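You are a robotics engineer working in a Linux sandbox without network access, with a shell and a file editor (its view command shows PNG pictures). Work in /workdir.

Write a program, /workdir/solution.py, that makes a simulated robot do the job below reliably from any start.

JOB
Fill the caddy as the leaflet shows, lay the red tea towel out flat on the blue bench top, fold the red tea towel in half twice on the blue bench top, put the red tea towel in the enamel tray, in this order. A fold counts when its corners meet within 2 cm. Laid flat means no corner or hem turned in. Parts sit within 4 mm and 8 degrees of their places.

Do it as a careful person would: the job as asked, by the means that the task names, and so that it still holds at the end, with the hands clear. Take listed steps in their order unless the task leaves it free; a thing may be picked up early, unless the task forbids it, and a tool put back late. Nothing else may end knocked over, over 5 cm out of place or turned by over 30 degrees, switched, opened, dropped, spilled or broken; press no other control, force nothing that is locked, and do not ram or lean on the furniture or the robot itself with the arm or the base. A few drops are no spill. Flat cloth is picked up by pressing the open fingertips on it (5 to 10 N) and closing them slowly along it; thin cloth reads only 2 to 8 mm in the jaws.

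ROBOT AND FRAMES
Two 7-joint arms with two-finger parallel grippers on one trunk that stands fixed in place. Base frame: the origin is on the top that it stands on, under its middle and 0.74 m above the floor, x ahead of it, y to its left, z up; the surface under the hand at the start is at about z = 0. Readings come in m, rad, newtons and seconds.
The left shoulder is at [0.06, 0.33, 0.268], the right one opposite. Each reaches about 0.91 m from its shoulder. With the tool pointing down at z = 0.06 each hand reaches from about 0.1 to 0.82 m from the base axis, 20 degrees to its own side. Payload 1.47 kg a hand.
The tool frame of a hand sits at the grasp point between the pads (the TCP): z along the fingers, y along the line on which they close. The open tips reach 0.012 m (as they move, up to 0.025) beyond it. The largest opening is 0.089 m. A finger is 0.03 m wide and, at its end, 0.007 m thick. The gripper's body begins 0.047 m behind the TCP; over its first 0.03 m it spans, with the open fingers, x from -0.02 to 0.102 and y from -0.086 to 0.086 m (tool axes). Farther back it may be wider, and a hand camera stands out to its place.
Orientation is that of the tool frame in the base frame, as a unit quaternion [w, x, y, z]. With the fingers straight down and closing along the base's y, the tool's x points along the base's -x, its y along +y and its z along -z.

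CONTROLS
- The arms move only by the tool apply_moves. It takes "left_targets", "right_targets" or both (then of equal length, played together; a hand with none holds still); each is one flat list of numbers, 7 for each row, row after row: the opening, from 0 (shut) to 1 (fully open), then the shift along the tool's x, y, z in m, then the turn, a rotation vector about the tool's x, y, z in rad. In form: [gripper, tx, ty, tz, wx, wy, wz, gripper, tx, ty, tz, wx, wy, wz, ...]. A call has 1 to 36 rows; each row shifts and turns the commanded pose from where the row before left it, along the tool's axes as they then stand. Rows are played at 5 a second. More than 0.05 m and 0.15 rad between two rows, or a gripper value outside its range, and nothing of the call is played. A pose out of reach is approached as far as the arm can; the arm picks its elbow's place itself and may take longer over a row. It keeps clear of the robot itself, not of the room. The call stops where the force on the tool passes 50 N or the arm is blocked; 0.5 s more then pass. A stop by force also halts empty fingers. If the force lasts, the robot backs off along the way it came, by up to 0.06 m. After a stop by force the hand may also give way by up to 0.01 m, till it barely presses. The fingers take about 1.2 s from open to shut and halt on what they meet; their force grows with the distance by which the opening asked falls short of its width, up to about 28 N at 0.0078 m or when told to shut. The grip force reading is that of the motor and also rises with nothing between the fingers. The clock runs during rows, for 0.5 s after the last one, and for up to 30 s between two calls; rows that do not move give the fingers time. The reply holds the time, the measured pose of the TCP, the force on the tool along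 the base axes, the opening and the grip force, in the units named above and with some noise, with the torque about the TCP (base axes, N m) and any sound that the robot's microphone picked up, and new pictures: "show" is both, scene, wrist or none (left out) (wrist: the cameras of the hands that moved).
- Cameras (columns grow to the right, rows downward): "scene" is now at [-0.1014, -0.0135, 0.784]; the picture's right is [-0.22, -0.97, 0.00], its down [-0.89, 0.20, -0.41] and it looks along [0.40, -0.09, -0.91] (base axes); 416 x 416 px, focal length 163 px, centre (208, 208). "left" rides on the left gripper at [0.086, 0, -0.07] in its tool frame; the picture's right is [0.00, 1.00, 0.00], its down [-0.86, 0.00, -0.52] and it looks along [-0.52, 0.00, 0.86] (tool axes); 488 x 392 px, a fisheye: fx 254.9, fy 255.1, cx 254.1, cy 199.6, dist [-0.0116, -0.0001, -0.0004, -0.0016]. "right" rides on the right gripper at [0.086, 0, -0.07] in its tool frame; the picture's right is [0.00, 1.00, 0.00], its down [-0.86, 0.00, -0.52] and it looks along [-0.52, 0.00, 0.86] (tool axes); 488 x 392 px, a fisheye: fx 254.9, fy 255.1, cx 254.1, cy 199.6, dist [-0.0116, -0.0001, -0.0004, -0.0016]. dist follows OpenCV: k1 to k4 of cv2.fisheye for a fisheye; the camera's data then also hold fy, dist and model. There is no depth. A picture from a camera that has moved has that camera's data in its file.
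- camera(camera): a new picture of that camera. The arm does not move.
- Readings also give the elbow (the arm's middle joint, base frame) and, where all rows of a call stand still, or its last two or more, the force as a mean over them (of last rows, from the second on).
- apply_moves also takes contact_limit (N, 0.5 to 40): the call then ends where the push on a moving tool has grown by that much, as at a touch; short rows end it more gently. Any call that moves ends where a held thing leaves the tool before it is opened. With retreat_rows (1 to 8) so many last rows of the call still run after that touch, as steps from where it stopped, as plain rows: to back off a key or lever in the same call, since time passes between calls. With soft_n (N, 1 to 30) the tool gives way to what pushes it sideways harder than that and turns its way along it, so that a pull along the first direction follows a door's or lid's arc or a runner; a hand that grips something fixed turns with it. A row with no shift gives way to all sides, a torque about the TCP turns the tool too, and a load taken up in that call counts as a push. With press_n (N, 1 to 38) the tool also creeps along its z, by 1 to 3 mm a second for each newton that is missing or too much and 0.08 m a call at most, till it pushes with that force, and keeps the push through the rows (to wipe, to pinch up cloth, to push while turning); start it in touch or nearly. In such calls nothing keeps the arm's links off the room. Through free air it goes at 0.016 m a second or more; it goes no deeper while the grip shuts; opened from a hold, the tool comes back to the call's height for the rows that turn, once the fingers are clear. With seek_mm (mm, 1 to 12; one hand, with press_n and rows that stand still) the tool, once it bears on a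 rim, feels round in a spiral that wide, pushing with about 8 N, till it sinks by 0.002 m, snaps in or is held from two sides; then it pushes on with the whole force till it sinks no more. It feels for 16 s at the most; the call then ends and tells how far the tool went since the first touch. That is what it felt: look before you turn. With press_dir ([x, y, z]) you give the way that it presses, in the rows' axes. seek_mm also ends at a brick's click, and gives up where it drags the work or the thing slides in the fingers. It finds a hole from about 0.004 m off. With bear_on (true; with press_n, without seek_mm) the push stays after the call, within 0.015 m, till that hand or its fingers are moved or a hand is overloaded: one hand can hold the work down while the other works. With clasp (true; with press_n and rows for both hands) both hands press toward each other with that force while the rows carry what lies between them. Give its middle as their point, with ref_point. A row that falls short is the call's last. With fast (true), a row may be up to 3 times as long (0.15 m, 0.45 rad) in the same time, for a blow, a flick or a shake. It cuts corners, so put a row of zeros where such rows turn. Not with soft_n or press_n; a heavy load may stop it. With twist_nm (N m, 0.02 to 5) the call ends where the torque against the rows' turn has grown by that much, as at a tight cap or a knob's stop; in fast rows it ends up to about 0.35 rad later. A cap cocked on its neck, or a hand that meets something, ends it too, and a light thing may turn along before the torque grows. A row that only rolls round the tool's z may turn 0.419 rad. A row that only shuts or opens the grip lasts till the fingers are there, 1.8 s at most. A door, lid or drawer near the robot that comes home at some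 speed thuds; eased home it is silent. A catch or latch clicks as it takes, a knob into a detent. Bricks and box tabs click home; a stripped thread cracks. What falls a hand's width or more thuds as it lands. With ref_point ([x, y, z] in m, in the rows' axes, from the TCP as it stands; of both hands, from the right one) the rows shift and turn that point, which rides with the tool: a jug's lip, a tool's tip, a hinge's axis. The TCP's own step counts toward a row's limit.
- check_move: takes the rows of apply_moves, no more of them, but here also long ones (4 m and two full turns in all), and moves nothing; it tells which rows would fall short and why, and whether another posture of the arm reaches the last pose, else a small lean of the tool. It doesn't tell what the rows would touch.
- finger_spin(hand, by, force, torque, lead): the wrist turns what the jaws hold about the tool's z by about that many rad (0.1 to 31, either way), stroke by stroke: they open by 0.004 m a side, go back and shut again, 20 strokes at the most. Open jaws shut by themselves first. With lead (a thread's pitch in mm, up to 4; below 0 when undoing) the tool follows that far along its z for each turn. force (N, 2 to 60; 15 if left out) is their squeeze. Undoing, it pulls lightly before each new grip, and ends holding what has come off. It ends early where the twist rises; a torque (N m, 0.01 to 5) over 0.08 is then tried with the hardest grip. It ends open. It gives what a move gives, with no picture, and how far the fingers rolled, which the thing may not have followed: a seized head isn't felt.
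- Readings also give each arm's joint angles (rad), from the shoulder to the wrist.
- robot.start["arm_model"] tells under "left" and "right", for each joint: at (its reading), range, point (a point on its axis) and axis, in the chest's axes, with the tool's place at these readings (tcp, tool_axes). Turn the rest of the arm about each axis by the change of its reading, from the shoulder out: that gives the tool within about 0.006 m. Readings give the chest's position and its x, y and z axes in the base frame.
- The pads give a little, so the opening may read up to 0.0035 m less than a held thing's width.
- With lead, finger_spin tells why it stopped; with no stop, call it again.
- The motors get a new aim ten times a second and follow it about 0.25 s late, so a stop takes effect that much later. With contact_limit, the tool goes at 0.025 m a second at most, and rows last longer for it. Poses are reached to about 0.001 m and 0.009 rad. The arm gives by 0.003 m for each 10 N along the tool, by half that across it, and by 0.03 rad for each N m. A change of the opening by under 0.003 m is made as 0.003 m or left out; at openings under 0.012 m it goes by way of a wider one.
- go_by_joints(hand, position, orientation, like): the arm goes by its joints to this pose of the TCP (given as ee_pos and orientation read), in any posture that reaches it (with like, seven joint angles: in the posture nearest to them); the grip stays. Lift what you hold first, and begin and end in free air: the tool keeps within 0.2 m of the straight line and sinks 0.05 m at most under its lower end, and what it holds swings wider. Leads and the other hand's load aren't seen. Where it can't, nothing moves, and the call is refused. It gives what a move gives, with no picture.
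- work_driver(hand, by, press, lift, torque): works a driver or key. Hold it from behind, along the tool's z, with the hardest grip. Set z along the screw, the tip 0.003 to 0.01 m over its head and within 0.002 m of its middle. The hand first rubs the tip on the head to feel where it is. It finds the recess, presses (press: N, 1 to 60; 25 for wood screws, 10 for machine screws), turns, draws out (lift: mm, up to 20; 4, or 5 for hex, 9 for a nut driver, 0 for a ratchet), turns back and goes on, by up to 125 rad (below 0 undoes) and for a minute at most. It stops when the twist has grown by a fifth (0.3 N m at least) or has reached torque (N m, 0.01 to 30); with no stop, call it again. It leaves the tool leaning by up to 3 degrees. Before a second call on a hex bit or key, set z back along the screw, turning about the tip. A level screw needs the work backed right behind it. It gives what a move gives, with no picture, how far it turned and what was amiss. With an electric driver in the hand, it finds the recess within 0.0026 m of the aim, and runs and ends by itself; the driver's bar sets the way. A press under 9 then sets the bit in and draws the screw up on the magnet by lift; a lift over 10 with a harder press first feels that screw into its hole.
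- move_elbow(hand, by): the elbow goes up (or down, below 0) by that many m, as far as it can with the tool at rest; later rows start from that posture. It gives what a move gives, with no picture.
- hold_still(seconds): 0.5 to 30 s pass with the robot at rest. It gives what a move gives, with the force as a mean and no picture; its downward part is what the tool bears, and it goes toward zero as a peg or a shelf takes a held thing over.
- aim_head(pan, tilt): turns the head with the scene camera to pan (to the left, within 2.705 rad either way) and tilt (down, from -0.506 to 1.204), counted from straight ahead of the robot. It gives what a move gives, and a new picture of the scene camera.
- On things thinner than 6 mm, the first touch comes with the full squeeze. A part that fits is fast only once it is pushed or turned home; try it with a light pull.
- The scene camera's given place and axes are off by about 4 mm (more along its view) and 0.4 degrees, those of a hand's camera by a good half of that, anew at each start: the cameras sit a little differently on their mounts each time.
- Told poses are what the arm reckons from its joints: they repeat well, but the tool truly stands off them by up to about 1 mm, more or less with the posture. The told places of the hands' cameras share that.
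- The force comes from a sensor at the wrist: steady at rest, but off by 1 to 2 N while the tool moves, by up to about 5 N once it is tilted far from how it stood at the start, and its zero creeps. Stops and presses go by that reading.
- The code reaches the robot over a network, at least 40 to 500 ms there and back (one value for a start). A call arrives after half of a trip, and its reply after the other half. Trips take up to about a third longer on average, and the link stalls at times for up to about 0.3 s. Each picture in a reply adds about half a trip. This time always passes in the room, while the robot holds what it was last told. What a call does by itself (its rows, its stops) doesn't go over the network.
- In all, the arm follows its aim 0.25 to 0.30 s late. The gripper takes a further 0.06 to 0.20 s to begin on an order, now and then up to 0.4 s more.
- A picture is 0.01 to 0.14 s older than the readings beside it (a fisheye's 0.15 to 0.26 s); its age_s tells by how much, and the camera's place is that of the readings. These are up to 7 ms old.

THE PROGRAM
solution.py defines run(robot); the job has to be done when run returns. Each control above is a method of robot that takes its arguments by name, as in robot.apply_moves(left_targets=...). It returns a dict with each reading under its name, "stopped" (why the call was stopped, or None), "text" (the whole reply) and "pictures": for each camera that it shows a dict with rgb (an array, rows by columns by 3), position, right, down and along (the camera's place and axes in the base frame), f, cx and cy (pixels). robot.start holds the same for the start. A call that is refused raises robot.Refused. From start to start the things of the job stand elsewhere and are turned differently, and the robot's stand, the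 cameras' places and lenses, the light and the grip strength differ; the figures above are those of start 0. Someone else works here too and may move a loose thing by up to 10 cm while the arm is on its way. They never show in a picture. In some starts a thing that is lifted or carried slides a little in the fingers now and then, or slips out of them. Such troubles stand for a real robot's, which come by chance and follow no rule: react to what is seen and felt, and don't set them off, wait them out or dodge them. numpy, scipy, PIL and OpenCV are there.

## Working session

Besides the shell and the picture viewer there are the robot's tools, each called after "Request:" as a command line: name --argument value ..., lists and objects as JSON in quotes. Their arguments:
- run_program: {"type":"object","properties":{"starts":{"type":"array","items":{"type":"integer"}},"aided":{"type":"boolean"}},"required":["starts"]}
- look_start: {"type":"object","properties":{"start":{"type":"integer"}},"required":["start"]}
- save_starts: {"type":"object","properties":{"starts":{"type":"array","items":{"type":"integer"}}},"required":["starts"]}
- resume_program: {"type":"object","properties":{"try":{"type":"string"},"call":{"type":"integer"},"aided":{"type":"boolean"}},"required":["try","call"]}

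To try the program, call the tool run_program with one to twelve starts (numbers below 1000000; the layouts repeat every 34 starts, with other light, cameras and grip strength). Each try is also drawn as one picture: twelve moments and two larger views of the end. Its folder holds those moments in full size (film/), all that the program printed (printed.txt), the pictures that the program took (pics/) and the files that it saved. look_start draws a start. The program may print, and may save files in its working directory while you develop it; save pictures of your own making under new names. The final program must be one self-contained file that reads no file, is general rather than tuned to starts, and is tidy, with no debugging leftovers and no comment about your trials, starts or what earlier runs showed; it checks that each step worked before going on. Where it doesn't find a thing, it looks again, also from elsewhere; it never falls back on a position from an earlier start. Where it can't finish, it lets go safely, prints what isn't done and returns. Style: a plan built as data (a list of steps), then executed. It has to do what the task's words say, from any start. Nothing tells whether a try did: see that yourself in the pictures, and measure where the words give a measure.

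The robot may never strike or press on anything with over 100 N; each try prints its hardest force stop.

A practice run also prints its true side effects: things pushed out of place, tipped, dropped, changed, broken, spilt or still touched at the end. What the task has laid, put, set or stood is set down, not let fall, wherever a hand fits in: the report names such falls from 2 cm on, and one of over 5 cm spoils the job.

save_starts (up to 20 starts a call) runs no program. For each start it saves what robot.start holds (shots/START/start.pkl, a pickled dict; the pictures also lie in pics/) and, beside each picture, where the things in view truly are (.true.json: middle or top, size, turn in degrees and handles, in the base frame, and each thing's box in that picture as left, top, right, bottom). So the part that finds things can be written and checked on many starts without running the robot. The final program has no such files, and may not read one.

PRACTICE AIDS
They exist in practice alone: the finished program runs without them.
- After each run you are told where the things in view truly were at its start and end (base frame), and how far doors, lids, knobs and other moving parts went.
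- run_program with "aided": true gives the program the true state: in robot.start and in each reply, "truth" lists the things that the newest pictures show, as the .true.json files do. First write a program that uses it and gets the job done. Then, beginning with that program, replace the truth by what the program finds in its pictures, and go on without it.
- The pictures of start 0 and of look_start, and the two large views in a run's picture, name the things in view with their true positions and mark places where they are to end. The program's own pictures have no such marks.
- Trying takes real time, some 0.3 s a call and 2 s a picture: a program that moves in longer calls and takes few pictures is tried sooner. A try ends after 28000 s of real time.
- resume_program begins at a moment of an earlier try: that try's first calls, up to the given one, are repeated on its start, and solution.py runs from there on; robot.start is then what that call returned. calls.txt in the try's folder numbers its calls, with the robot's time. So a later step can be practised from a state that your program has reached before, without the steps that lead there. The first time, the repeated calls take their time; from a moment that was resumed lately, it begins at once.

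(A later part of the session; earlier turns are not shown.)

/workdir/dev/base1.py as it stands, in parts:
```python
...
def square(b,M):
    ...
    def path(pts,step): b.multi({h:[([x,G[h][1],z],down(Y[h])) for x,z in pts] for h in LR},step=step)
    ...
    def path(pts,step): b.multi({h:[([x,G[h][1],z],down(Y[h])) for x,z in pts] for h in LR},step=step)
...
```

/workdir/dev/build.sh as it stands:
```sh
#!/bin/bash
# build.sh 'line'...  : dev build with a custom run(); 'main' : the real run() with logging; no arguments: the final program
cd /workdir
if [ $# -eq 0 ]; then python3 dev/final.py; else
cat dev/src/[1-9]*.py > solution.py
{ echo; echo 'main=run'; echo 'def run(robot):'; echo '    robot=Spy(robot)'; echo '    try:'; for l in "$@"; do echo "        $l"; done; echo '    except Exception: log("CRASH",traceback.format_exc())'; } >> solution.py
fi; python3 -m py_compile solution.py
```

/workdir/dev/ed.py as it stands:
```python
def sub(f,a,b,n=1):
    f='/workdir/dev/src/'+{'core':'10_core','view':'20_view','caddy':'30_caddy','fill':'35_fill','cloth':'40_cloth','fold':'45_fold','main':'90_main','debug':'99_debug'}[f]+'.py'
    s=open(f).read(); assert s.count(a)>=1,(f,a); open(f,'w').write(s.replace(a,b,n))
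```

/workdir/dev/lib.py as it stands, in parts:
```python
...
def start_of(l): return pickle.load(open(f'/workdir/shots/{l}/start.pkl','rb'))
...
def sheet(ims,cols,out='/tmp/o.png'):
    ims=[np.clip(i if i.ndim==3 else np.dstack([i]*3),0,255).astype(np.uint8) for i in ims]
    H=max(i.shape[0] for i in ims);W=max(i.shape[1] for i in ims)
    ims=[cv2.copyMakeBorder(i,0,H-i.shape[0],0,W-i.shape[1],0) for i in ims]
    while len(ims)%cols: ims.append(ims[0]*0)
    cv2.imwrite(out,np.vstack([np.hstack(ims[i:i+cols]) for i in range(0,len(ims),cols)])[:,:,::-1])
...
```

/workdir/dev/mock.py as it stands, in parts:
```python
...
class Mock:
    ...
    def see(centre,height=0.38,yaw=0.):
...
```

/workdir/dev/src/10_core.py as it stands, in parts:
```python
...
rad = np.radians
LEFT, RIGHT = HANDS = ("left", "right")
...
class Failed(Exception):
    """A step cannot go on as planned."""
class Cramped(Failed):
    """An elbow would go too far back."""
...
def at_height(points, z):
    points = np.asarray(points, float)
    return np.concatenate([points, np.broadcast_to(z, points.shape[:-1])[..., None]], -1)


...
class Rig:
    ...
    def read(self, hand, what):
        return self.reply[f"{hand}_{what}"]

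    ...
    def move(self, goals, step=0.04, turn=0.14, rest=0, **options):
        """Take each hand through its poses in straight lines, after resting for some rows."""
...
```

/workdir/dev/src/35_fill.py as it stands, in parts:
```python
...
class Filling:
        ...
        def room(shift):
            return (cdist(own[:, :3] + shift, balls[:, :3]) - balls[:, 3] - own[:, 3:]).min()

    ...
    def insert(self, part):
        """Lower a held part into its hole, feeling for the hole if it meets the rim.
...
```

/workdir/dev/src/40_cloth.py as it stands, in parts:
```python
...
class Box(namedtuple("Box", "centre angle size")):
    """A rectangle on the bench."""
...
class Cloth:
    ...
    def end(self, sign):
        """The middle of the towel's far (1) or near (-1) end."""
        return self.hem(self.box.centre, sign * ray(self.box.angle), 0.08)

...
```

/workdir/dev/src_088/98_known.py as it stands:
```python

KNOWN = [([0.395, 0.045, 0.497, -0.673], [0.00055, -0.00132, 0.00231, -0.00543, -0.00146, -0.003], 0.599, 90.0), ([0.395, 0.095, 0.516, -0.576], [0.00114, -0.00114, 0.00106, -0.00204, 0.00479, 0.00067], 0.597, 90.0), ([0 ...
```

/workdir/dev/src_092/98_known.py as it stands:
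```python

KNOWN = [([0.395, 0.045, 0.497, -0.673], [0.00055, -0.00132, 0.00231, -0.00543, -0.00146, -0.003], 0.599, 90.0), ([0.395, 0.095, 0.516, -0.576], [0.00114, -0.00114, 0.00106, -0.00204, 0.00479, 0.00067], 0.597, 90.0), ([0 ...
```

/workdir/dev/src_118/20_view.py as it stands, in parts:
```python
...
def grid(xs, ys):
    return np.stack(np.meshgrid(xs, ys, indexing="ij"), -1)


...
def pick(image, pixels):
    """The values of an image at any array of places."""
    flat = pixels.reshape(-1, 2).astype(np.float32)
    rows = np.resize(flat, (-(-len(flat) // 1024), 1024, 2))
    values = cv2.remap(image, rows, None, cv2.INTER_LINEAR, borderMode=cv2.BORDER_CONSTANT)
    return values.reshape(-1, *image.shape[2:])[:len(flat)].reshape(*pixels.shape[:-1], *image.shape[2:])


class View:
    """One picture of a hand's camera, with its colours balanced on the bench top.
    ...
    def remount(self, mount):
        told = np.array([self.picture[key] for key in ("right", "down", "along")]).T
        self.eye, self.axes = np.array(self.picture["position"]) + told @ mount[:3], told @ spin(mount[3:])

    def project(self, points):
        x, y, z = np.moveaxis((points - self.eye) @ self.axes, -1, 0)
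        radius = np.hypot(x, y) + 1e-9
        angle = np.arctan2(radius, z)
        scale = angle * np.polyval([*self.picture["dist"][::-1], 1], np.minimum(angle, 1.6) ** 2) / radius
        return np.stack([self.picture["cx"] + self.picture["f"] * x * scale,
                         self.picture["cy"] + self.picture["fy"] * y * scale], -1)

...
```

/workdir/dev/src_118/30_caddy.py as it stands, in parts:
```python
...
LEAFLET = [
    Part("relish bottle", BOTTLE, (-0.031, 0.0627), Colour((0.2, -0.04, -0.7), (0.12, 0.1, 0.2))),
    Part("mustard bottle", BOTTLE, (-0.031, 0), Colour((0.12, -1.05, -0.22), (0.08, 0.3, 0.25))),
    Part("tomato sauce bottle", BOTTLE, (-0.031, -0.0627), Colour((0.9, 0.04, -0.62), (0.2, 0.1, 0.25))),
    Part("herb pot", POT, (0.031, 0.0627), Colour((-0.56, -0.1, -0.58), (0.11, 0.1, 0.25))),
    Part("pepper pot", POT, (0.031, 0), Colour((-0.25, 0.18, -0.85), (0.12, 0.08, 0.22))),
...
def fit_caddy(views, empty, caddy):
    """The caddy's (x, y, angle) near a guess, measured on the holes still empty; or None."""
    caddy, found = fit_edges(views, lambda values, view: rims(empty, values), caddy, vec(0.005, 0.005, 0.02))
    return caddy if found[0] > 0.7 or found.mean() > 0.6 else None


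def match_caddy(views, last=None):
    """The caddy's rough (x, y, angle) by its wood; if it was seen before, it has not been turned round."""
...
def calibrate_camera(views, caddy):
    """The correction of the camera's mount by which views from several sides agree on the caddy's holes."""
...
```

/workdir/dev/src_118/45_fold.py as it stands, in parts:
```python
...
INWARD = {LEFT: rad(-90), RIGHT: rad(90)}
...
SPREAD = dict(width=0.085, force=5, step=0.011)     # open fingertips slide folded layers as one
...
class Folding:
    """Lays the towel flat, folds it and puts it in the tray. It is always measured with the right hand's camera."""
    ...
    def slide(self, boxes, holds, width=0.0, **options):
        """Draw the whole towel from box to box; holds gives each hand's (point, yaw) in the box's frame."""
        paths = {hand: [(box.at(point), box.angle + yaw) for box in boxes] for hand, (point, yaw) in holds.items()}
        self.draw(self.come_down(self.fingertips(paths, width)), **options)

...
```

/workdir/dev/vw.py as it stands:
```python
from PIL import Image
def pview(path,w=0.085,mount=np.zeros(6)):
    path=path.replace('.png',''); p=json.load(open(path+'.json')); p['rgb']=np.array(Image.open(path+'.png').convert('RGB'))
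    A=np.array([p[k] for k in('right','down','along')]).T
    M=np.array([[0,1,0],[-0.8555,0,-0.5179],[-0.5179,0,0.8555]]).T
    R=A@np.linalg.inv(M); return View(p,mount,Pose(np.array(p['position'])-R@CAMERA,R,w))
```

View /tmp/o.png

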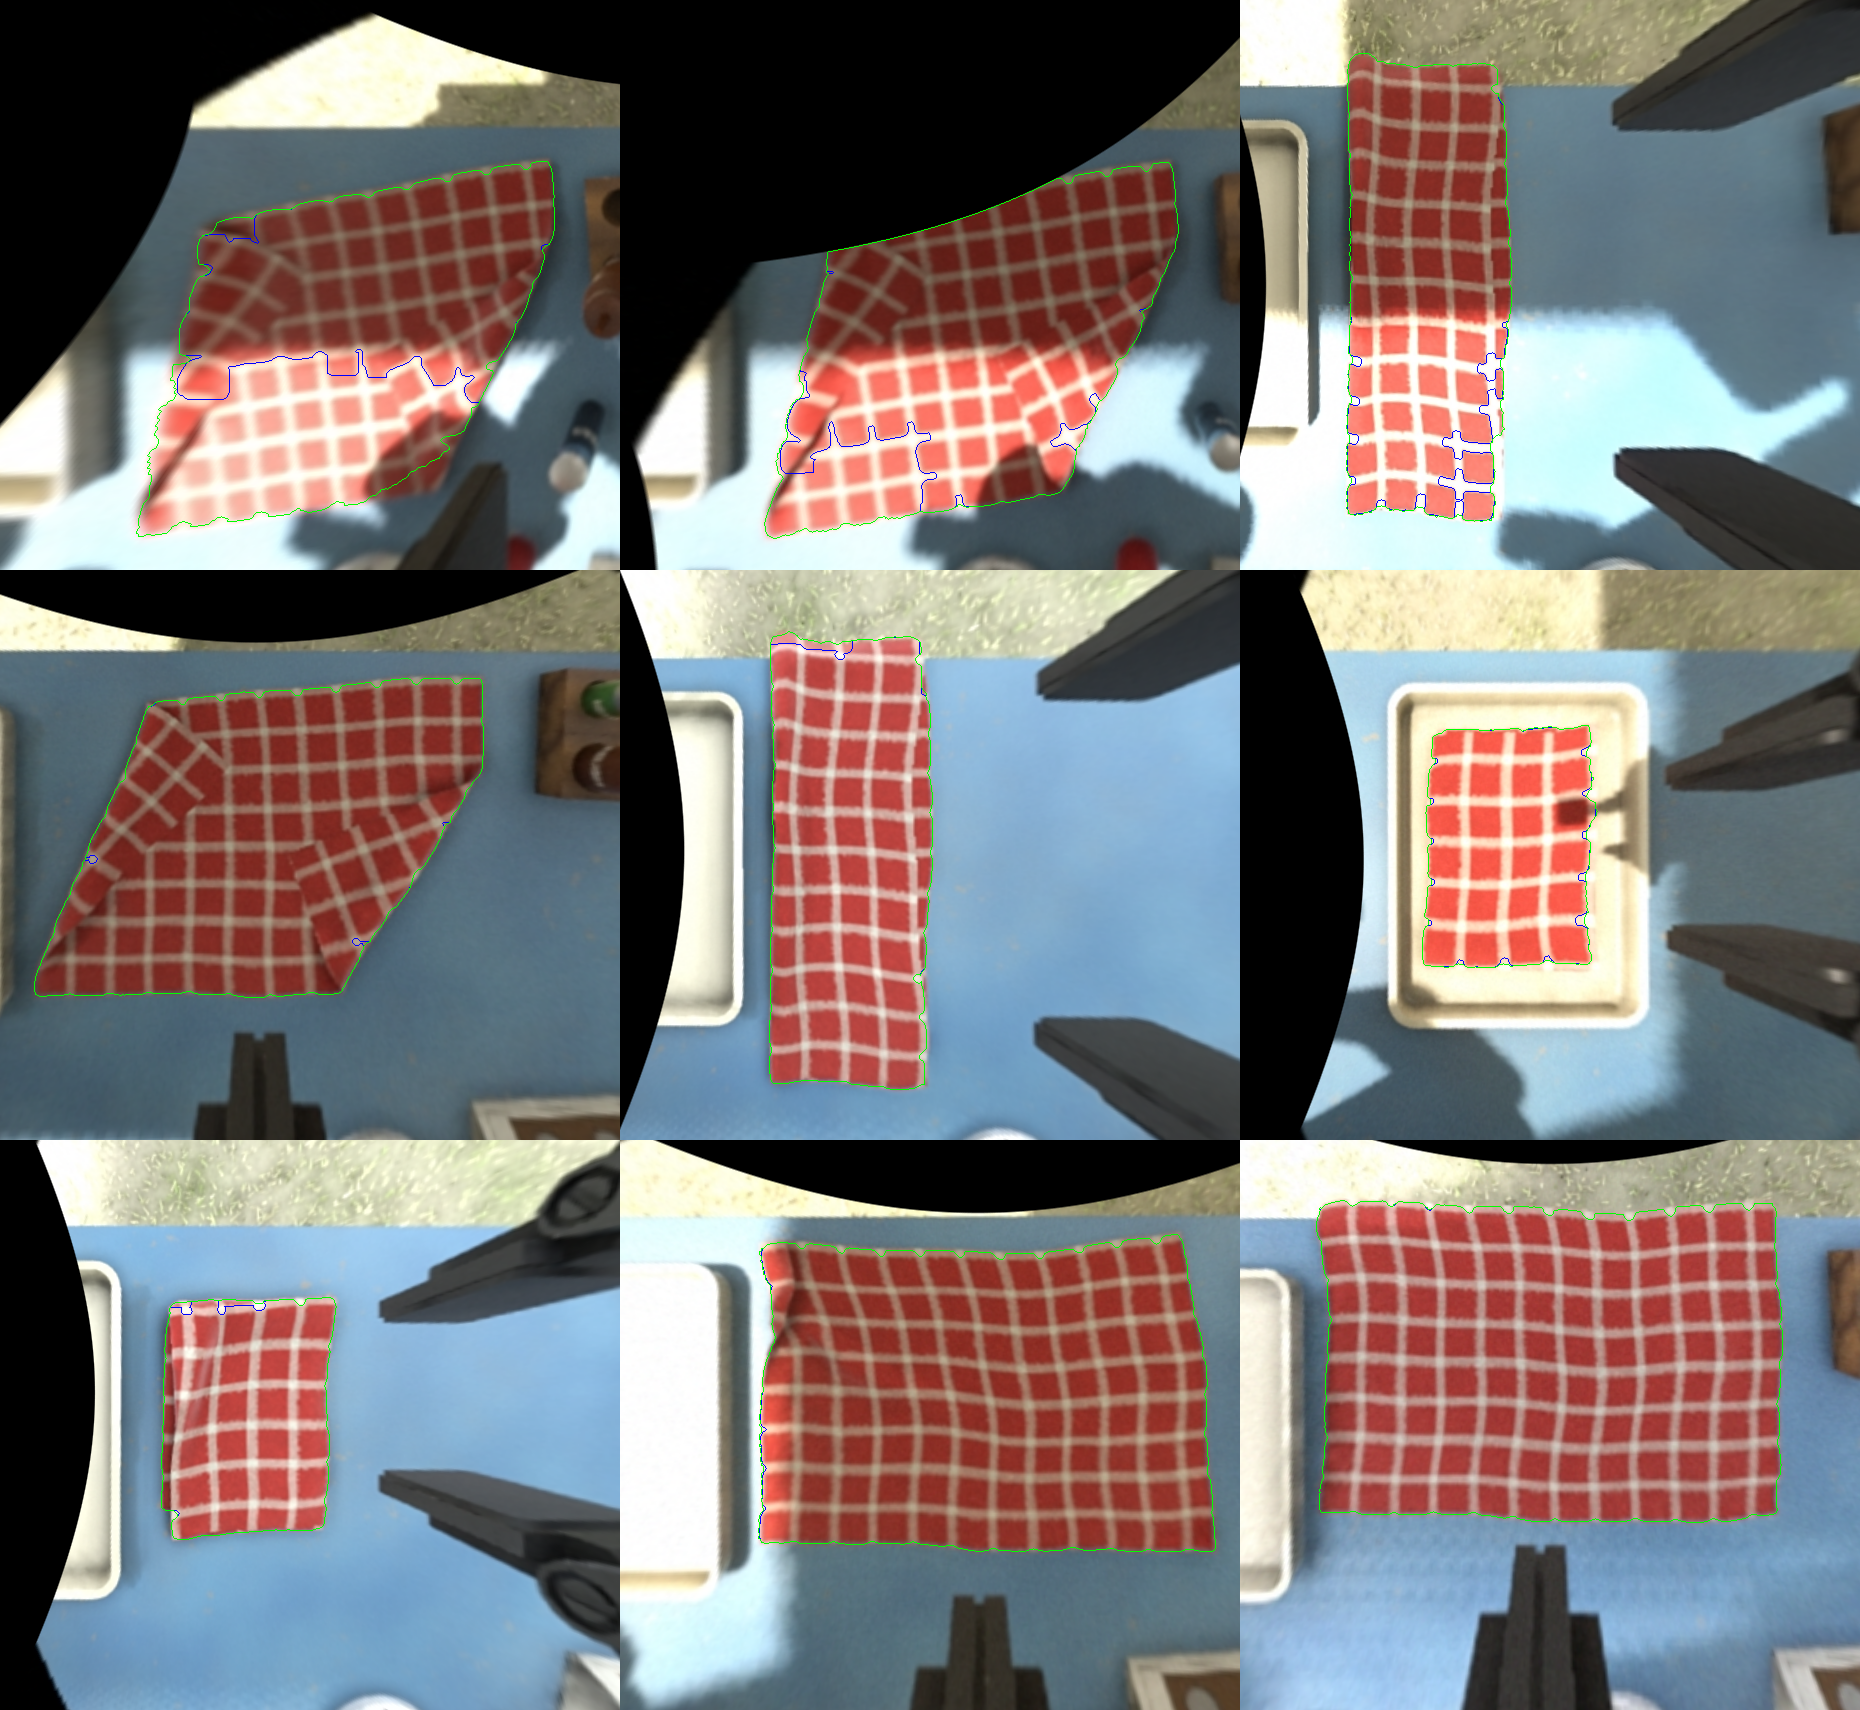

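```bash
cd /workdir; python - <<'E'
import sys,os; sys.path.insert(0,'dev'); os.chdir('dev')
from ed import sub
sub('core','''class Cramped(Failed):
    """An elbow would go too far back."""''','''class Awkward(Failed):
    """A pose is out of an arm's reach, or its elbow would go too far back."""''')
sub('core','''                if joints[hand] is None:
                    raise Failed(f"a pose is out of the {hand} arm's reach")''','''                if joints[hand] is None:
                    raise Awkward(f"a pose is out of the {hand} arm's reach")''')
sub('core','raise Cramped(','raise Awkward(')
sub('core','''they lean outward as they go if an elbow needs the room."""''','''they lean as they go, out for an elbow or in for the reach."""''')
sub('core','''        for lean in (0, 0.2, 0.4):
            with suppress(Cramped):
                return self.move({hand: [goal(hand, lean)] for hand in hands}, **options)
        return self.move({hand: [goal(hand, 0.6)] for hand in hands}, **options)''','''        for lean in (0, 0.2, -0.2, 0.4, -0.4, 0.6, -0.6):
            with suppress(Awkward):
                return self.move({hand: [goal(hand, lean)] for hand in hands}, **options)
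        raise Failed("a hand cannot go straight up or down from where it is")''')
sub('fold','''    def hang_over_edge(self):
''','''    def draw_along(self, box, by):
        """Slide the folded towel ahead or back and square to the bench; drawn by its leading end, it does not ruck."""
        hold = np.sign(by) * (box.size[0] / 2 - 0.12)
        hand = LEFT if hold < -0.05 else RIGHT
        self.slide([box, Box(box.centre + (by, 0), 0.0, box.size)], {hand: ((hold, 0), INWARD[hand])}, **SPREAD)

    def hang_over_edge(self, anew=False):
''')
sub('fold','''        """Slide the folded towel till its far end hangs over the bench's edge; that end droops, so go by the other."""
        goal = self.overhanging
        for slack in (0.004, 0.004, 0.006, 0.008):
            box = self.see(goal.centre, 0.32, rad(90)).box
            out = self.cloth.end(-1)[0] - (goal.centre[0] - goal.size[0] / 2)
''','''        """Slide the folded towel till its far end hangs over the bench's edge; that end droops, so go by the other.

        Done anew, it first draws the towel well back, which takes any ruck out of it.
        """
        goal = self.overhanging
        for back, slack in [(0.03, 0)] * anew + [(0, 0.004), (0, 0.004), (0, 0.006), (0, 0.008)]:
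            box = self.see(goal.centre, 0.32, rad(90)).box
            out = back + self.cloth.end(-1)[0] - (goal.centre[0] - goal.size[0] / 2)
''')
sub('fold','''            self.slide([box, Box(box.centre - (out + 0.002 * np.sign(out), 0), 0.0, box.size)],
                       {RIGHT: ((box.size[0] / 2 - 0.12, 0), INWARD[RIGHT])}, **SPREAD)
''','''            self.draw_along(box, -out - 0.002 * np.sign(out))
''')
sub('main','''    folding = Folding(rig, filling)
''','''    folding = Folding(rig, filling)
    hang_anew = partial(folding.hang_over_edge, anew=True)
''')
sub('main','folding.fold_across, folding.hang_over_edge','folding.fold_across, hang_anew')
sub('main','folding.put_in_tray, folding.hang_over_edge','folding.put_in_tray, hang_anew')
E
grep -n "def rise" -A14 dev/src/10_core.py; sed -e 's/for step in (.lay_flat.*$/for step in ("lay_flat","fold_lengthwise","turn_strip"): getattr(w,step)()\n        m.tag="back"; w.draw_along(w.cloth.box,-0.035); w.see(w.overhanging.centre,0.32,rad(90)); w.draw_along(w.cloth.box,0.03); w.see(w.overhanging.centre,0.32,rad(90))\n        for step in ("fold_across","turn_stack"): getattr(w,step)()\n        m.tag="back2"; w.draw_along(w.cloth.box,-0.035)/' dev/mock.py > /tmp/mock2.py; time python /tmp/mock2.py 2>&1 | cut -c1-220 | tail -20
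```

```text
305:    def rise(self, hands, z, **options):
306-        """Move hands straight up or down to a height; they lean as they go, out for an elbow or in for the reach."""
307-        def goal(hand, lean):
308-            point, axes, _ = self.pose(hand)
309-            return Pose(vec(point[:2], z), leaning(lean, unit(point[:2] - self.arms[hand].base)) @ axes)
310-
311-        for lean in (0, 0.2, -0.2, 0.4, -0.4, 0.6, -0.6):
312-            with suppress(Awkward):
313-                return self.move({hand: [goal(hand, lean)] for hand in hands}, **options)
314-        raise Failed("a hand cannot go straight up or down from where it is")
315-
316-    def swing(self, hand, goal, **options):
317-        return self.move({hand: self.arms[hand].way_round(self.pose(hand), goal)}, **options)
318-
319-    def travel(self, hand, goal, swing=0.0):
14 FAIL the arms would meet at back see>look>park>travel>rise>move>play [ 0.412 -0.305] {} {}
15 FAIL the arms would meet at back see>look>park>travel>rise>move>play [ 0.412 -0.305] {} {}
16 FAIL the arms would meet at back see>look>park>travel>rise>move>play [ 0.412 -0.205] {} {}
17 FAIL the arms would meet at back see>look>park>travel>rise>move>play [ 0.412 -0.305] {} {}
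18 FAIL the arms would meet at back see>look>park>travel>rise>move>play [ 0.412 -0.305] {} {}
19 FAIL the arms would meet at back see>look>park>travel>rise>move>play [ 0.412 -0.305] {} {}
20 FAIL the arms would meet at back see>look>park>travel>rise>move>play [ 0.412 -0.305] {} {}
21 FAIL the arms would meet at back see>look>park>travel>rise>move>play [ 0.412 -0.305] {} {}
22 FAIL the arms would meet at back see>look>park>travel>rise>move>play [ 0.412 -0.305] {} {}
23 FAIL the arms would meet at back see>look>park>travel>rise>move>play [ 0.362 -0.255] {} {}
24 FAIL the arms would meet at back see>look>park>travel>rise>move>play [ 0.412 -0.305] {} {}
25 FAIL the arms would meet at back see>look>park>travel>rise>move>play [ 0.412 -0.299] {} {}
26 FAIL the arms would meet at back see>look>park>travel>rise>move>play [ 0.412 -0.305] {} {}
27 FAIL the arms would meet at back see>look>park>travel>rise>move>play [ 0.412 -0.302] {} {}
28 FAIL the arms would meet at back see>look>park>travel>rise>move>play [ 0.412 -0.301] {} {}
29 FAIL the arms would meet at back see>look>park>travel>rise>move>play [ 0.412 -0.305] {} {}
30 FAIL the arms would meet at back see>look>park>travel>rise>move>play [ 0.412 -0.3  ] {} {}
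31 FAIL the arms would meet at back see>look>park>travel>rise>move>play [ 0.412 -0.205] {} {}
32 FAIL the arms would meet at back see>look>park>travel>rise>move>play [ 0.412 -0.303] {} {}
33 FAIL the arms would meet at back see>look>park>travel>rise>move>play [ 0.362 -0.248] {} {}
real	0m59.193s
user	0m58.831s
sys	0m0.472s
```

```bash
cd /workdir; python - <<'E'
import sys,os; sys.path.insert(0,'dev'); os.chdir('dev')
from ed import sub
sub('fold','''        """Slide the folded towel ahead or back and square to the bench; drawn by its leading end, it does not ruck."""
        hold = np.sign(by) * (box.size[0] / 2 - 0.12)
        hand = LEFT if hold < -0.05 else RIGHT
        self.slide([box, Box(box.centre + (by, 0), 0.0, box.size)], {hand: ((hold, 0), INWARD[hand])}, **SPREAD)
''','''        """Slide the folded towel ahead or back, and square. Pushed back by one hand, a long strip would ruck up."""
        holds = {LEFT: -0.16, RIGHT: 0.13} if by < 0 and box.size[0] > 0.35 else {RIGHT: box.size[0] / 2 - 0.12}
        self.slide([box, Box(box.centre + (by, 0), 0.0, box.size)],
                   {hand: ((x, 0), INWARD[hand]) for hand, x in holds.items()}, **SPREAD)
''')
E
time python /tmp/mock2.py 2>&1 | cut -c1-220 | tail -20; cat dev/src/98_known.py | head -3; python - <<'E'
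exec(open('/workdir/dev/lib.py').read()); exec(open('/workdir/dev/vw.py').read())
fs=sorted(glob.glob('/workdir/runs/118_start1065/pics/*_right.png'))
V=[pview(f,0.089) for f in fs[1:4]]; c=match_caddy(V,None); m=calibrate_camera(V,c); print(m.round(5).tolist(), fit_caddy(V,LEAFLET,c))
E
```

```text
14 FAIL the arms would meet at back see>look>park>travel>rise>move>play [ 0.412 -0.305] {} {}
15 FAIL the arms would meet at back see>look>park>travel>rise>move>play [ 0.412 -0.305] {} {}
16 ok [ 0.412 -0.205] {} {'turn_s10': ('right', 0, -0.07)}
17 FAIL the arms would meet at back see>look>park>travel>rise>move>play [ 0.412 -0.305] {} {}
18 FAIL the arms would meet at back see>look>park>travel>rise>move>play [ 0.412 -0.305] {} {}
19 FAIL the arms would meet at back see>look>park>travel>rise>move>play [ 0.412 -0.305] {} {}
20 FAIL the arms would meet at back see>look>park>travel>rise>move>play [ 0.412 -0.305] {} {}
21 FAIL the arms would meet at back see>look>park>travel>rise>move>play [ 0.412 -0.305] {} {}
22 FAIL the arms would meet at back see>look>park>travel>rise>move>play [ 0.412 -0.305] {} {}
23 ok [ 0.362 -0.255] {} {'turn_s10': ('right', 0, -0.12)}
24 FAIL the arms would meet at back see>look>park>travel>rise>move>play [ 0.412 -0.305] {} {}
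25 FAIL the arms would meet at back see>look>park>travel>rise>move>play [ 0.412 -0.299] {} {}
26 FAIL the arms would meet at back see>look>park>travel>rise>move>play [ 0.412 -0.305] {} {}
27 FAIL the arms would meet at back see>look>park>travel>rise>move>play [ 0.412 -0.302] {} {}
28 FAIL the arms would meet at back see>look>park>travel>rise>move>play [ 0.412 -0.301] {} {}
29 FAIL the arms would meet at back see>look>park>travel>rise>move>play [ 0.412 -0.305] {} {}
30 FAIL the arms would meet at back see>look>park>travel>rise>move>play [ 0.412 -0.3  ] {} {}
31 ok [ 0.412 -0.205] {} {'turn_s10': ('right', 0, -0.07)}
32 FAIL the arms would meet at back see>look>park>travel>rise>move>play [ 0.412 -0.303] {} {}
33 ok [ 0.362 -0.248] {} {'turn_s10': ('right', 0, -0.12)}

KNOWN = [([0.395, 0.095, 0.511, -0.637], [-0.00011, -0.00249, 0.0022, -0.00201, 0.00511, 0.00156], 0.6, 90.0), ([0.345, 0.095, 0.453, -0.595], [0.00119, -0.00168, -0.00022, -0.00205, -0.002, -0.00335], 0.55, 90.0)]
[0.00183, 8e-05, 0.00086, -0.00178, 0.00235, -0.00144] [ 0.5111 -0.6379  0.0576]
real	1m14.805s
user	1m14.417s
sys	0m0.540s
```

```bash
cd /workdir; python - <<'E'
import sys,os; sys.path.insert(0,'dev'); os.chdir('dev')
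from ed import sub
sub('fold','''        """Slide the folded towel ahead or back, and square. Pushed back by one hand, a long strip would ruck up."""
        holds = {LEFT: -0.16, RIGHT: 0.13} if by < 0 and box.size[0] > 0.35 else {RIGHT: box.size[0] / 2 - 0.12}
        self.slide([box, Box(box.centre + (by, 0), 0.0, box.size)],
                   {hand: ((x, 0), INWARD[hand]) for hand, x in holds.items()}, **SPREAD)
''','''        """Slide the folded towel ahead or back, and square; drawn by its leading part, it does not ruck up."""
        hold = max(np.sign(by) * (box.size[0] / 2 - 0.12), -0.08)
        self.slide([box, Box(box.centre + (by, 0), 0.0, box.size)], {RIGHT: ((hold, 0), INWARD[RIGHT])}, **SPREAD)
''')
E
time python /tmp/mock2.py 2>&1 | cut -c1-220 | tail -20; python dev/mock.py 16 23 | cut -c1-200
```

```text
1 ok [ 0.412 -0.246] {} {'turn_s10': ('right', 0, -0.07)}
5 ok [ 0.412 -0.255] {} {'turn_s10': ('right', 0, -0.07)}
6 ok [ 0.412 -0.205] {} {'turn_s10': ('right', 0, -0.07)}
8 ok [ 0.412 -0.254] {} {'turn_s10': ('right', 0, -0.07)}
11 ok [ 0.412 -0.255] {} {'turn_s10': ('right', 0, -0.07)}
16 ok [ 0.412 -0.205] {} {'turn_s10': ('right', 0, -0.07)}
23 ok [ 0.362 -0.255] {} {'turn_s10': ('right', 0, -0.12)}
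31 ok [ 0.412 -0.205] {} {'turn_s10': ('right', 0, -0.07)}
33 ok [ 0.362 -0.248] {} {'turn_s10': ('right', 0, -0.12)}
16 ok [ 0.412 -0.205] {} {'turn_s8': ('right', 0, -0.07)}
23 ok [ 0.362 -0.255] {} {'turn_s8': ('right', 0, -0.12)}
real	1m25.778s
user	1m25.319s
sys	0m0.620s
```

```bash
cd /workdir; echo; echo 'KNOWN = [([0.395, 0.095, 0.512, -0.637], [0.00183, 8e-05, 0.00086, -0.00178, 0.00235, -0.00144], 0.598, 90.0)]' > /tmp/k; (echo; cat /tmp/k) > dev/src/98_known.py; dev/build.sh 'rig=Rig(robot); w=dev_resume(rig); w.overhanging=Box(vec(w.edge+0.026-STRIP_SIZE[1]/2,-0.14),0.0,STRIP_SIZE[::-1])' 'w.hang_over_edge(anew=True); dev_towel(rig,None,("fold_across","turn_stack"),w); w.hang_over_edge(anew=True); w.put_in_tray()'
```

```text
(no output)
```

Request:
resume_program --try "118_start1065" --call 231 --aided true

```text
start 1065: the program ran to its end; ended at 567 s after 81 calls; force stops 0; side effects: none; picture: runs/121_start1065/film.png
truly, at the start (base frame, m): sauce caddy middle [0.512, -0.637, 0.017], turned 93.0 degrees; tomato sauce bottle middle [0.344, -0.475, 0.065], turned 144.0 degrees; mustard bottle middle [0.334, -0.633, 0.065], turned -9.0 degrees; relish bottle middle [0.301, -0.559, 0.065], turned -144.0 degrees; salt pot middle [0.391, -0.752, 0.035], turned -5.0 degrees; pepper pot middle [0.327, -0.784, 0.035], turned -114.0 degrees; herb pot middle [0.394, -0.572, 0.035], turned -89.0 degrees; red tea towel middle [0.364, -0.24, 0.003], its own corners [[0.436, -0.199, 0.002], [0.18, -0.036, 0.004], [0.352, -0.265, 0.002], [0.543, -0.443, 0.004]], 72% lying open; blue bench top top [0.24, -0.25, 0.0], turned 90.0 degrees; towel tray top [0.395, 0.095, 0.004], turned 90.0 degrees; leaflet middle [0.08, -0.7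, 0.133], turned 93.0 degrees; enamel tray middle [0.395, 0.095, 0.015], turned 90.0 degrees
truly, at the end (base frame, m): sauce caddy middle [0.513, -0.637, 0.017], turned 94.0 degrees; tomato sauce bottle middle [0.488, -0.703, 0.073], turned 148.0 degrees; mustard bottle middle [0.482, -0.639, 0.073], turned -5.0 degrees; relish bottle middle [0.478, -0.575, 0.073], turned -125.0 degrees; salt pot middle [0.55, -0.699, 0.043], turned 13.0 degrees; herb pot middle [0.543, -0.571, 0.043], turned -131.0 degrees; red tea towel middle [0.405, 0.095, 0.009], its own corners [[0.519, 0.155, 0.007], [0.519, 0.157, 0.005], [0.518, 0.164, 0.009], [0.519, 0.16, 0.008]], 27% lying open; blue bench top top [0.24, -0.25, 0.0], turned 90.0 degrees; towel tray top [0.395, 0.095, 0.004], turned 90.0 degrees; enamel tray middle [0.395, 0.095, 0.015], turned 90.0 degrees
```

```bash
cd /workdir; grep -E "TOWEL|OUT|STEP|GRIP|CRASH|RIM|Failed" runs/121_start1065/log.txt | cut -c1-200; dev/build.sh 'dev_parts(Rig(robot),[4,5],[0.49,-0.5644,0.0451],[-0.00142,0.00033,0.00128,-0.00394,0.00259,0.00328])'
```

```text
TOWEL   [[159, -211, 3], [160, -214, 1], [599, -213, 1], [596, -210, 3]] open 0.49 top 0.021 gaps 01 3 32 4 | 03 437 12 439 02 440 13 436
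TOWEL   [[159, -211, 3], [160, -214, 1], [599, -213, 1], [596, -210, 3]] open 0.49 top 0.021 gaps 01 3 32 4 | 03 437 12 439 02 440 13 436
OUT 0.026 far 0.002 0.0
TOWEL   [[134, -210, 3], [134, -213, 1], [587, -211, 1], [584, -209, 3]] open 0.52 top 0.017 gaps 01 3 32 4 | 03 450 12 453 02 453 13 450
OUT -0.029 far -0.010 0.0
TOWEL   [[161, -211, 3], [161, -214, 1], [617, -210, -4], [614, -207, 1]] open 0.51 top 0.017 gaps 01 3 32 6 | 03 453 12 456 02 456 13 453
OUT -0.002 far 0.016 0.5
STEP fold_across call 21
GRIP [0.0029]
GRIP [0.0029]
GRIP [0.0029]
TOWEL fold_across  [[335, -226, 3], [335, -229, 1], [441, -185, 130], [440, -182, 129]] open 0.3 top 0.131 gaps 01 3 32 3 | 03 169 12 172 02 170 13 172
GRIP [0.0029]
TOWEL fold_across  [[335, -226, 3], [335, -229, 1], [335, -234, 5], [332, -230, 4]] open 0.27 top 0.029 gaps 01 3 32 5 | 03 5 12 6 02 8 13 4
STEP turn_stack call 34
TOWEL turn_stack  [[617, -119, -1], [616, -116, -7], [617, -111, 2], [619, -115, 0]] open 0.26 top 0.028 gaps 01 6 32 4 | 03 4 12 10 02 8 13 7
OUT 0.001 far 0.026 4.5
TOWEL turn_stack  [[617, -119, -1], [616, -116, -7], [617, -111, 2], [619, -115, 0]] open 0.26 top 0.028 gaps 01 6 32 4 | 03 4 12 10 02 8 13 7
OUT 0.031 far 0.027 4.5
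TOWEL turn_stack  [[593, -128, 3], [593, -125, 1], [593, -119, 5], [595, -123, 4]] open 0.28 top 0.027 gaps 01 3 32 4 | 03 5 12 7 02 9 13 4
OUT -0.029 far -0.001 -0.5
TOWEL turn_stack  [[621, -126, -3], [619, -123, -9], [621, -117, 0], [623, -121, -2]] open 0.27 top 0.027 gaps 01 7 32 4 | 03 5 12 10 02 9 13 8
OUT 0.001 far 0.026 0.5
GRIP [0.0048]
GRIP [0.0038]
GRIP [0.0038]
TOWEL turn_stack  [[519, 155, 7], [519, 157, 5], [518, 164, 9], [519, 160, 8]] open 0.27 top 0.032 gaps 01 2 32 4 | 03 5 12 8 02 9 13 4
RIM -0.0179
```

Request:
resume_program --try "118_start1060" --call 102 --aided true

```text
start 1060: the program ran to its end; ended at 330 s after 76 calls; force stops 0; side effects: none; picture: runs/122_start1060/film.png
truly, at the start (base frame, m): sauce caddy middle [0.489, -0.563, 0.017], turned 93.0 degrees; tomato sauce bottle middle [0.322, -0.533, 0.065], turned 14.0 degrees; mustard bottle middle [0.385, -0.569, 0.065], turned 88.0 degrees; relish bottle middle [0.344, -0.417, 0.065], turned -19.0 degrees; salt pot middle [0.267, -0.712, 0.035], turned -92.0 degrees; pepper pot middle [0.355, -0.724, 0.035], turned 61.0 degrees; herb pot middle [0.385, -0.648, 0.035], turned 36.0 degrees; red tea towel middle [0.398, -0.201, 0.003], its own corners [[0.471, -0.161, 0.002], [0.216, 0.004, 0.004], [0.387, -0.227, 0.002], [0.575, -0.407, 0.003]], 72% lying open; blue bench top top [0.24, -0.2, 0.0], turned 90.0 degrees; towel tray top [0.395, 0.145, 0.004], turned 90.0 degrees; leaflet middle [0.113, -0.644, 0.133], turned 85.0 degrees; enamel tray middle [0.395, 0.145, 0.015], turned 90.0 degrees
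truly, at the end (base frame, m): sauce caddy middle [0.489, -0.563, 0.017], turned 93.0 degrees; tomato sauce bottle middle [0.463, -0.627, 0.073], turned 16.0 degrees; mustard bottle middle [0.46, -0.564, 0.073], turned 76.0 degrees; relish bottle middle [0.455, -0.5, 0.073], turned -31.0 degrees; salt pot middle [0.525, -0.624, 0.043], turned -96.0 degrees; pepper pot middle [0.521, -0.563, 0.043], turned 122.0 degrees; herb pot middle [0.518, -0.5, 0.043], turned 173.0 degrees; red tea towel middle [0.398, -0.201, 0.003], its own corners [[0.471, -0.161, 0.002], [0.216, 0.004, 0.004], [0.387, -0.227, 0.002], [0.575, -0.407, 0.003]], 72% lying open; blue bench top top [0.24, -0.2, 0.0], turned 90.0 degrees; towel tray top [0.395, 0.145, 0.004], turned 90.0 degrees; enamel tray middle [0.395, 0.145, 0.015], turned 90.0 degrees; leaflet middle [0.113, -0.644, 0.133], turned 85.0 degrees
```

```bash
cd /workdir; grep -vE "^  #" runs/122_start1060/log.txt | cut -c1-200 | head -40
```

```text
FOUND pepper pot [ 0.3558 -0.7539  0.016 ] [-0.0342 -0.9994  0.    ] 0.74 err [0.6 1.2 0. ] tilt 90
FOUND salt pot [ 0.2682 -0.7115  0.    ] [0. 0. 1.] 0.82 err [1.2 0.5 0. ] tilt 0
FOUND pepper pot [ 0.3556 -0.7542  0.016 ] [-0.0264 -0.9997  0.    ] 0.73 err [0.7 0.8 0. ] tilt 90
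FOUND salt pot [ 0.2682 -0.7118  0.    ] [0. 0. 1.] 0.87 err [1.2 0.2 0. ] tilt 0
pose [ 0.3541 -0.8114  0.0312] yaw -92 lean 25 to [ 0.3476 -0.615   0.0572] yaw -81
STILL 0.47 0.62 err [0.7 0.8 0. ] tilt 90
    err [0.7 0.8 0. ] tilt 90
  >> stopped in row 5 (right hand): the force on the tool changed by as much as was asked; the commanded pose now lies on the row's line, as far along as the tool got
FOUND pepper pot [ 0.3496 -0.6303  0.    ] [0. 0. 1.] 0.76 err [-0.4 -0.3  0. ] tilt 0
FOUND salt pot [ 0.2683 -0.7116  0.    ] [0. 0. 1.] 0.82 err [1.3 0.4 0. ] tilt 0
pose [ 0.3496 -0.6303  0.06  ] yaw -45 lean -0
STILL 0.60 0.60 err [-0.4 -0.3  0. ] tilt 0
    err [-0.5  0.1  0. ] tilt 0
OVER [0.3 0.7]
  >> stopped in row 6 (right hand): the force on the tool changed by as much as was asked; the commanded pose now lies on the row's line, as far along as the tool got
DEPTH 0.0079 4
SEATED 0.74 err [0.2 0.5 0. ] tilt 0
pose [ 0.2683 -0.7116  0.06  ] yaw 0 lean -0
STILL 0.68 0.71 err [1.3 0.4 0. ] tilt 0
    err [ 0.5 -0.5  0. ] tilt 0
  >> stopped in row 5 (right hand): the held thing left the tool; the commanded pose is now the measured one
TROUBLE stopped in row 5 (right hand): the held thing left the tool; the commanded pose is now the measured one put>try_to_put>handle><lambda>>insert>over_hole>lift>rise>move>play
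FOUND salt pot [ 0.2665 -0.7099  0.    ] [0. 0. 1.] 0.82 err [0.5 0.1 0. ] tilt 0
pose [ 0.2665 -0.7099  0.06  ] yaw 0 lean -0
STILL 0.64 0.71 err [0.5 0.1 0. ] tilt 0
    err [ 0.  -0.2  0. ] tilt 0
OVER [0.3 0.4]
  >> stopped in row 6 (right hand): the force on the tool changed by as much as was asked; the commanded pose now lies on the row's line, as far along as the tool got
DEPTH 0.0090 4
SEATED 0.65 err [-1.1 -1.3  0. ] tilt 0
```

```bash
cd /workdir; ls shots | wc -l
```

```text
94
```

Request:
save_starts --starts '[2000,2001,2002,2003,2004,2005,2006,2007,2008,2009,2010,2011,2012,2013,2014,2015,2016,2017,2018,2019]'

```text
shots/2000: start.pkl, pics/000_scene.true.json, pics/000_right.true.json, pics/000_left.true.json
shots/2001: start.pkl, pics/000_scene.true.json, pics/000_right.true.json, pics/000_left.true.json
shots/2002: start.pkl, pics/000_scene.true.json, pics/000_right.true.json, pics/000_left.true.json
shots/2003: start.pkl, pics/000_scene.true.json, pics/000_right.true.json, pics/000_left.true.json
shots/2004: start.pkl, pics/000_scene.true.json, pics/000_right.true.json, pics/000_left.true.json
shots/2005: start.pkl, pics/000_scene.true.json, pics/000_right.true.json, pics/000_left.true.json
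shots/2006: start.pkl, pics/000_scene.true.json, pics/000_right.true.json, pics/000_left.true.json
shots/2007: start.pkl, pics/000_scene.true.json, pics/000_right.true.json, pics/000_left.true.json
shots/2008: start.pkl, pics/000_scene.true.json, pics/000_right.true.json, pics/000_left.true.json
shots/2009: start.pkl, pics/000_scene.true.json, pics/000_right.true.json, pics/000_left.true.json
shots/2010: start.pkl, pics/000_scene.true.json, pics/000_right.true.json, pics/000_left.true.json
shots/2011: start.pkl, pics/000_scene.true.json, pics/000_right.true.json, pics/000_left.true.json
shots/2012: start.pkl, pics/000_scene.true.json, pics/000_right.true.json, pics/000_left.true.json
shots/2013: start.pkl, pics/000_scene.true.json, pics/000_right.true.json, pics/000_left.true.json
shots/2014: start.pkl, pics/000_scene.true.json, pics/000_right.true.json, pics/000_left.true.json
shots/2015: start.pkl, pics/000_scene.true.json, pics/000_right.true.json, pics/000_left.true.json
shots/2016: start.pkl, pics/000_scene.true.json, pics/000_right.true.json, pics/000_left.true.json
shots/2017: start.pkl, pics/000_scene.true.json, pics/000_right.true.json, pics/000_left.true.json
shots/2018: start.pkl, pics/000_scene.true.json, pics/000_right.true.json, pics/000_left.true.json
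shots/2019: start.pkl, pics/000_scene.true.json, pics/000_right.true.json, pics/000_left.true.json
```

```bash
cd /workdir; cat > dev/glare.py <<'E'
exec(open('/workdir/dev/lib.py').read())
R=[]
for d in sorted(map(int,os.listdir('/workdir/shots'))):
    try: s=start_of(d)
    except Exception: continue
    row=[d]; ims=[]
    for cam,area in (('right',((0.15,0.55),(-0.88,-0.45))),('left',((0.2,0.55),(-0.45,0.0)))):
        p=s['pictures'][cam]; v=View.__new__(View); v.picture=p; v.remount(np.zeros(6))
        px=v.project(at_height(grid(np.arange(*area[0],0.01),np.arange(*area[1],0.01)),0)); c=pick(p['rgb'].astype(np.float32),px).reshape(-1,3); c=c[c.max(1)>8]
        row+=[round(float((c.max(1)>248).mean()),2),round(float(np.percentile(c[:,1],90)/np.percentile(c[:,1],30)),1)]
    R.append(row)
print(len(R)); 
A=sorted(R,key=lambda r:-r[1]-0.1*r[2])[:12]; B=sorted(R,key=lambda r:-r[3]-0.1*r[4])[:12]; print(A); print(B)
sheet([start_of(r[0])['pictures']['scene']['rgb'][100:330,60:400] for r in A+B],6)
E
python dev/glare.py
```

```text
114
[[30, 0.3, 1.5, 0.05, 2.0], [10, 0.04, 3.4, 0.0, 1.9], [214, 0.0, 3.8, 0.0, 2.4], [14, 0.12, 2.2, 0.01, 2.1], [2002, 0.0, 3.1, 0.0, 2.8], [12, 0.04, 2.6, 0.0, 2.6], [2003, 0.16, 1.4, 0.0, 2.1], [200, 0.0, 2.6, 0.0, 2.6], [215, 0.0, 2.6, 0.0, 2.1], [207, 0.11, 1.4, 0.01, 2.1], [250, 0.09, 1.6, 0.0, 2.1], [251, 0.08, 1.6, 0.0, 2.0]]
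[[17, 0.0, 1.3, 0.13, 6.5], [27, 0.0, 1.5, 0.07, 2.5], [18, 0.0, 1.4, 0.0, 3.1], [212, 0.01, 1.3, 0.0, 3.1], [2016, 0.0, 1.5, 0.08, 2.3], [9, 0.0, 1.4, 0.0, 2.9], [253, 0.0, 1.8, 0.0, 2.8], [2002, 0.0, 3.1, 0.0, 2.8], [2, 0.0, 1.8, 0.06, 2.1], [216, 0.0, 1.4, 0.0, 2.7], [224, 0.0, 1.5, 0.0, 2.7], [2007, 0.0, 1.6, 0.0, 2.7]]
```

View /tmp/o.png

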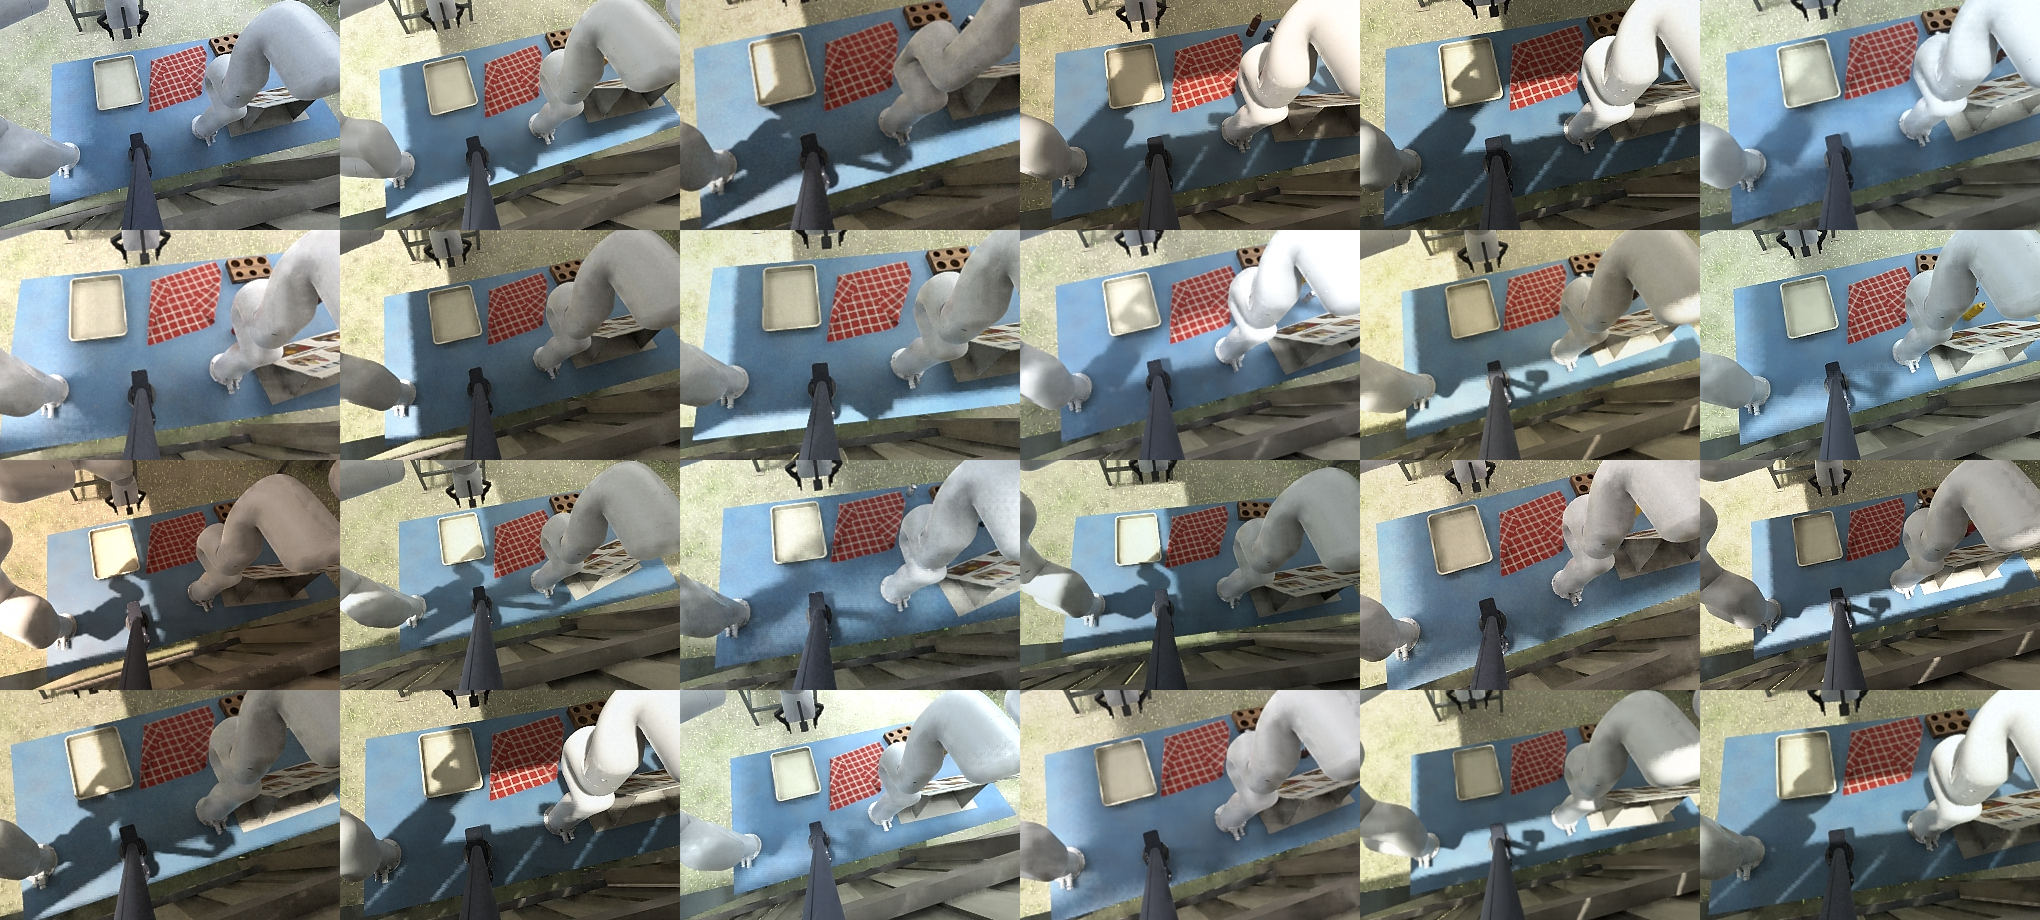

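```bash
cd /workdir; dev/build.sh 'main(robot)'; cat dev/sum.py
```

```text
# one line per start of a batch
import sys,re,glob,ast,numpy as np
for d in sorted(glob.glob('/workdir/runs/%s_start*'%sys.argv[1]),key=lambda s:int(s.split('start')[1])):
    L=open(d+'/log.txt').read()
    def last(tag):
        m=re.findall(r'TOWEL %s  (\[\[.*?\]\]) open ([\d.]+) top ([\d.]+)'%tag,L)
        return (np.array(ast.literal_eval(m[-1][0])),m[-1][1],m[-1][2]) if m else None
    gap=lambda c:max(np.linalg.norm(a-b) for a in c for b in c)
    o=[d.split('start')[1]]
    f=last('lay the towel out flat')
    if f: o.append('flat %s/%s n%d'%(f[1],f[2],L.count('SQUARE')))
    o.append('short '+''.join(re.findall(r'SHORT (.*)',L)[1:]).replace('.',''))
    f=last('fold the towel in half')
    if f: o.append('f1 %s %s'%(f[0][0]-f[0][1],f[0][3]-f[0][2]))
    o.append('out '+','.join(re.findall(r'OUT (\S+)',L)).replace('0.0',''))
    f=last('fold the towel in half again')
    if f: o.append('f2 %d'%gap(f[0]))
    f=last('put the towel in the tray')
    if f: o.append('end %d top %s rim %s g %s'%(gap(f[0]),f[2],re.findall(r'RIM (\S+)',L)[-1:],re.findall(r'GRIP \[(\S+)\]',L)[-1]))
    o+=[x[:70] for x in re.findall(r'^(?:TROUBLE|RETRY|CRASH|FAILED).*',L,re.M)]
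    print(re.sub(r'\[ +','[',re.sub(' +',' ',' | '.join(o))))
```

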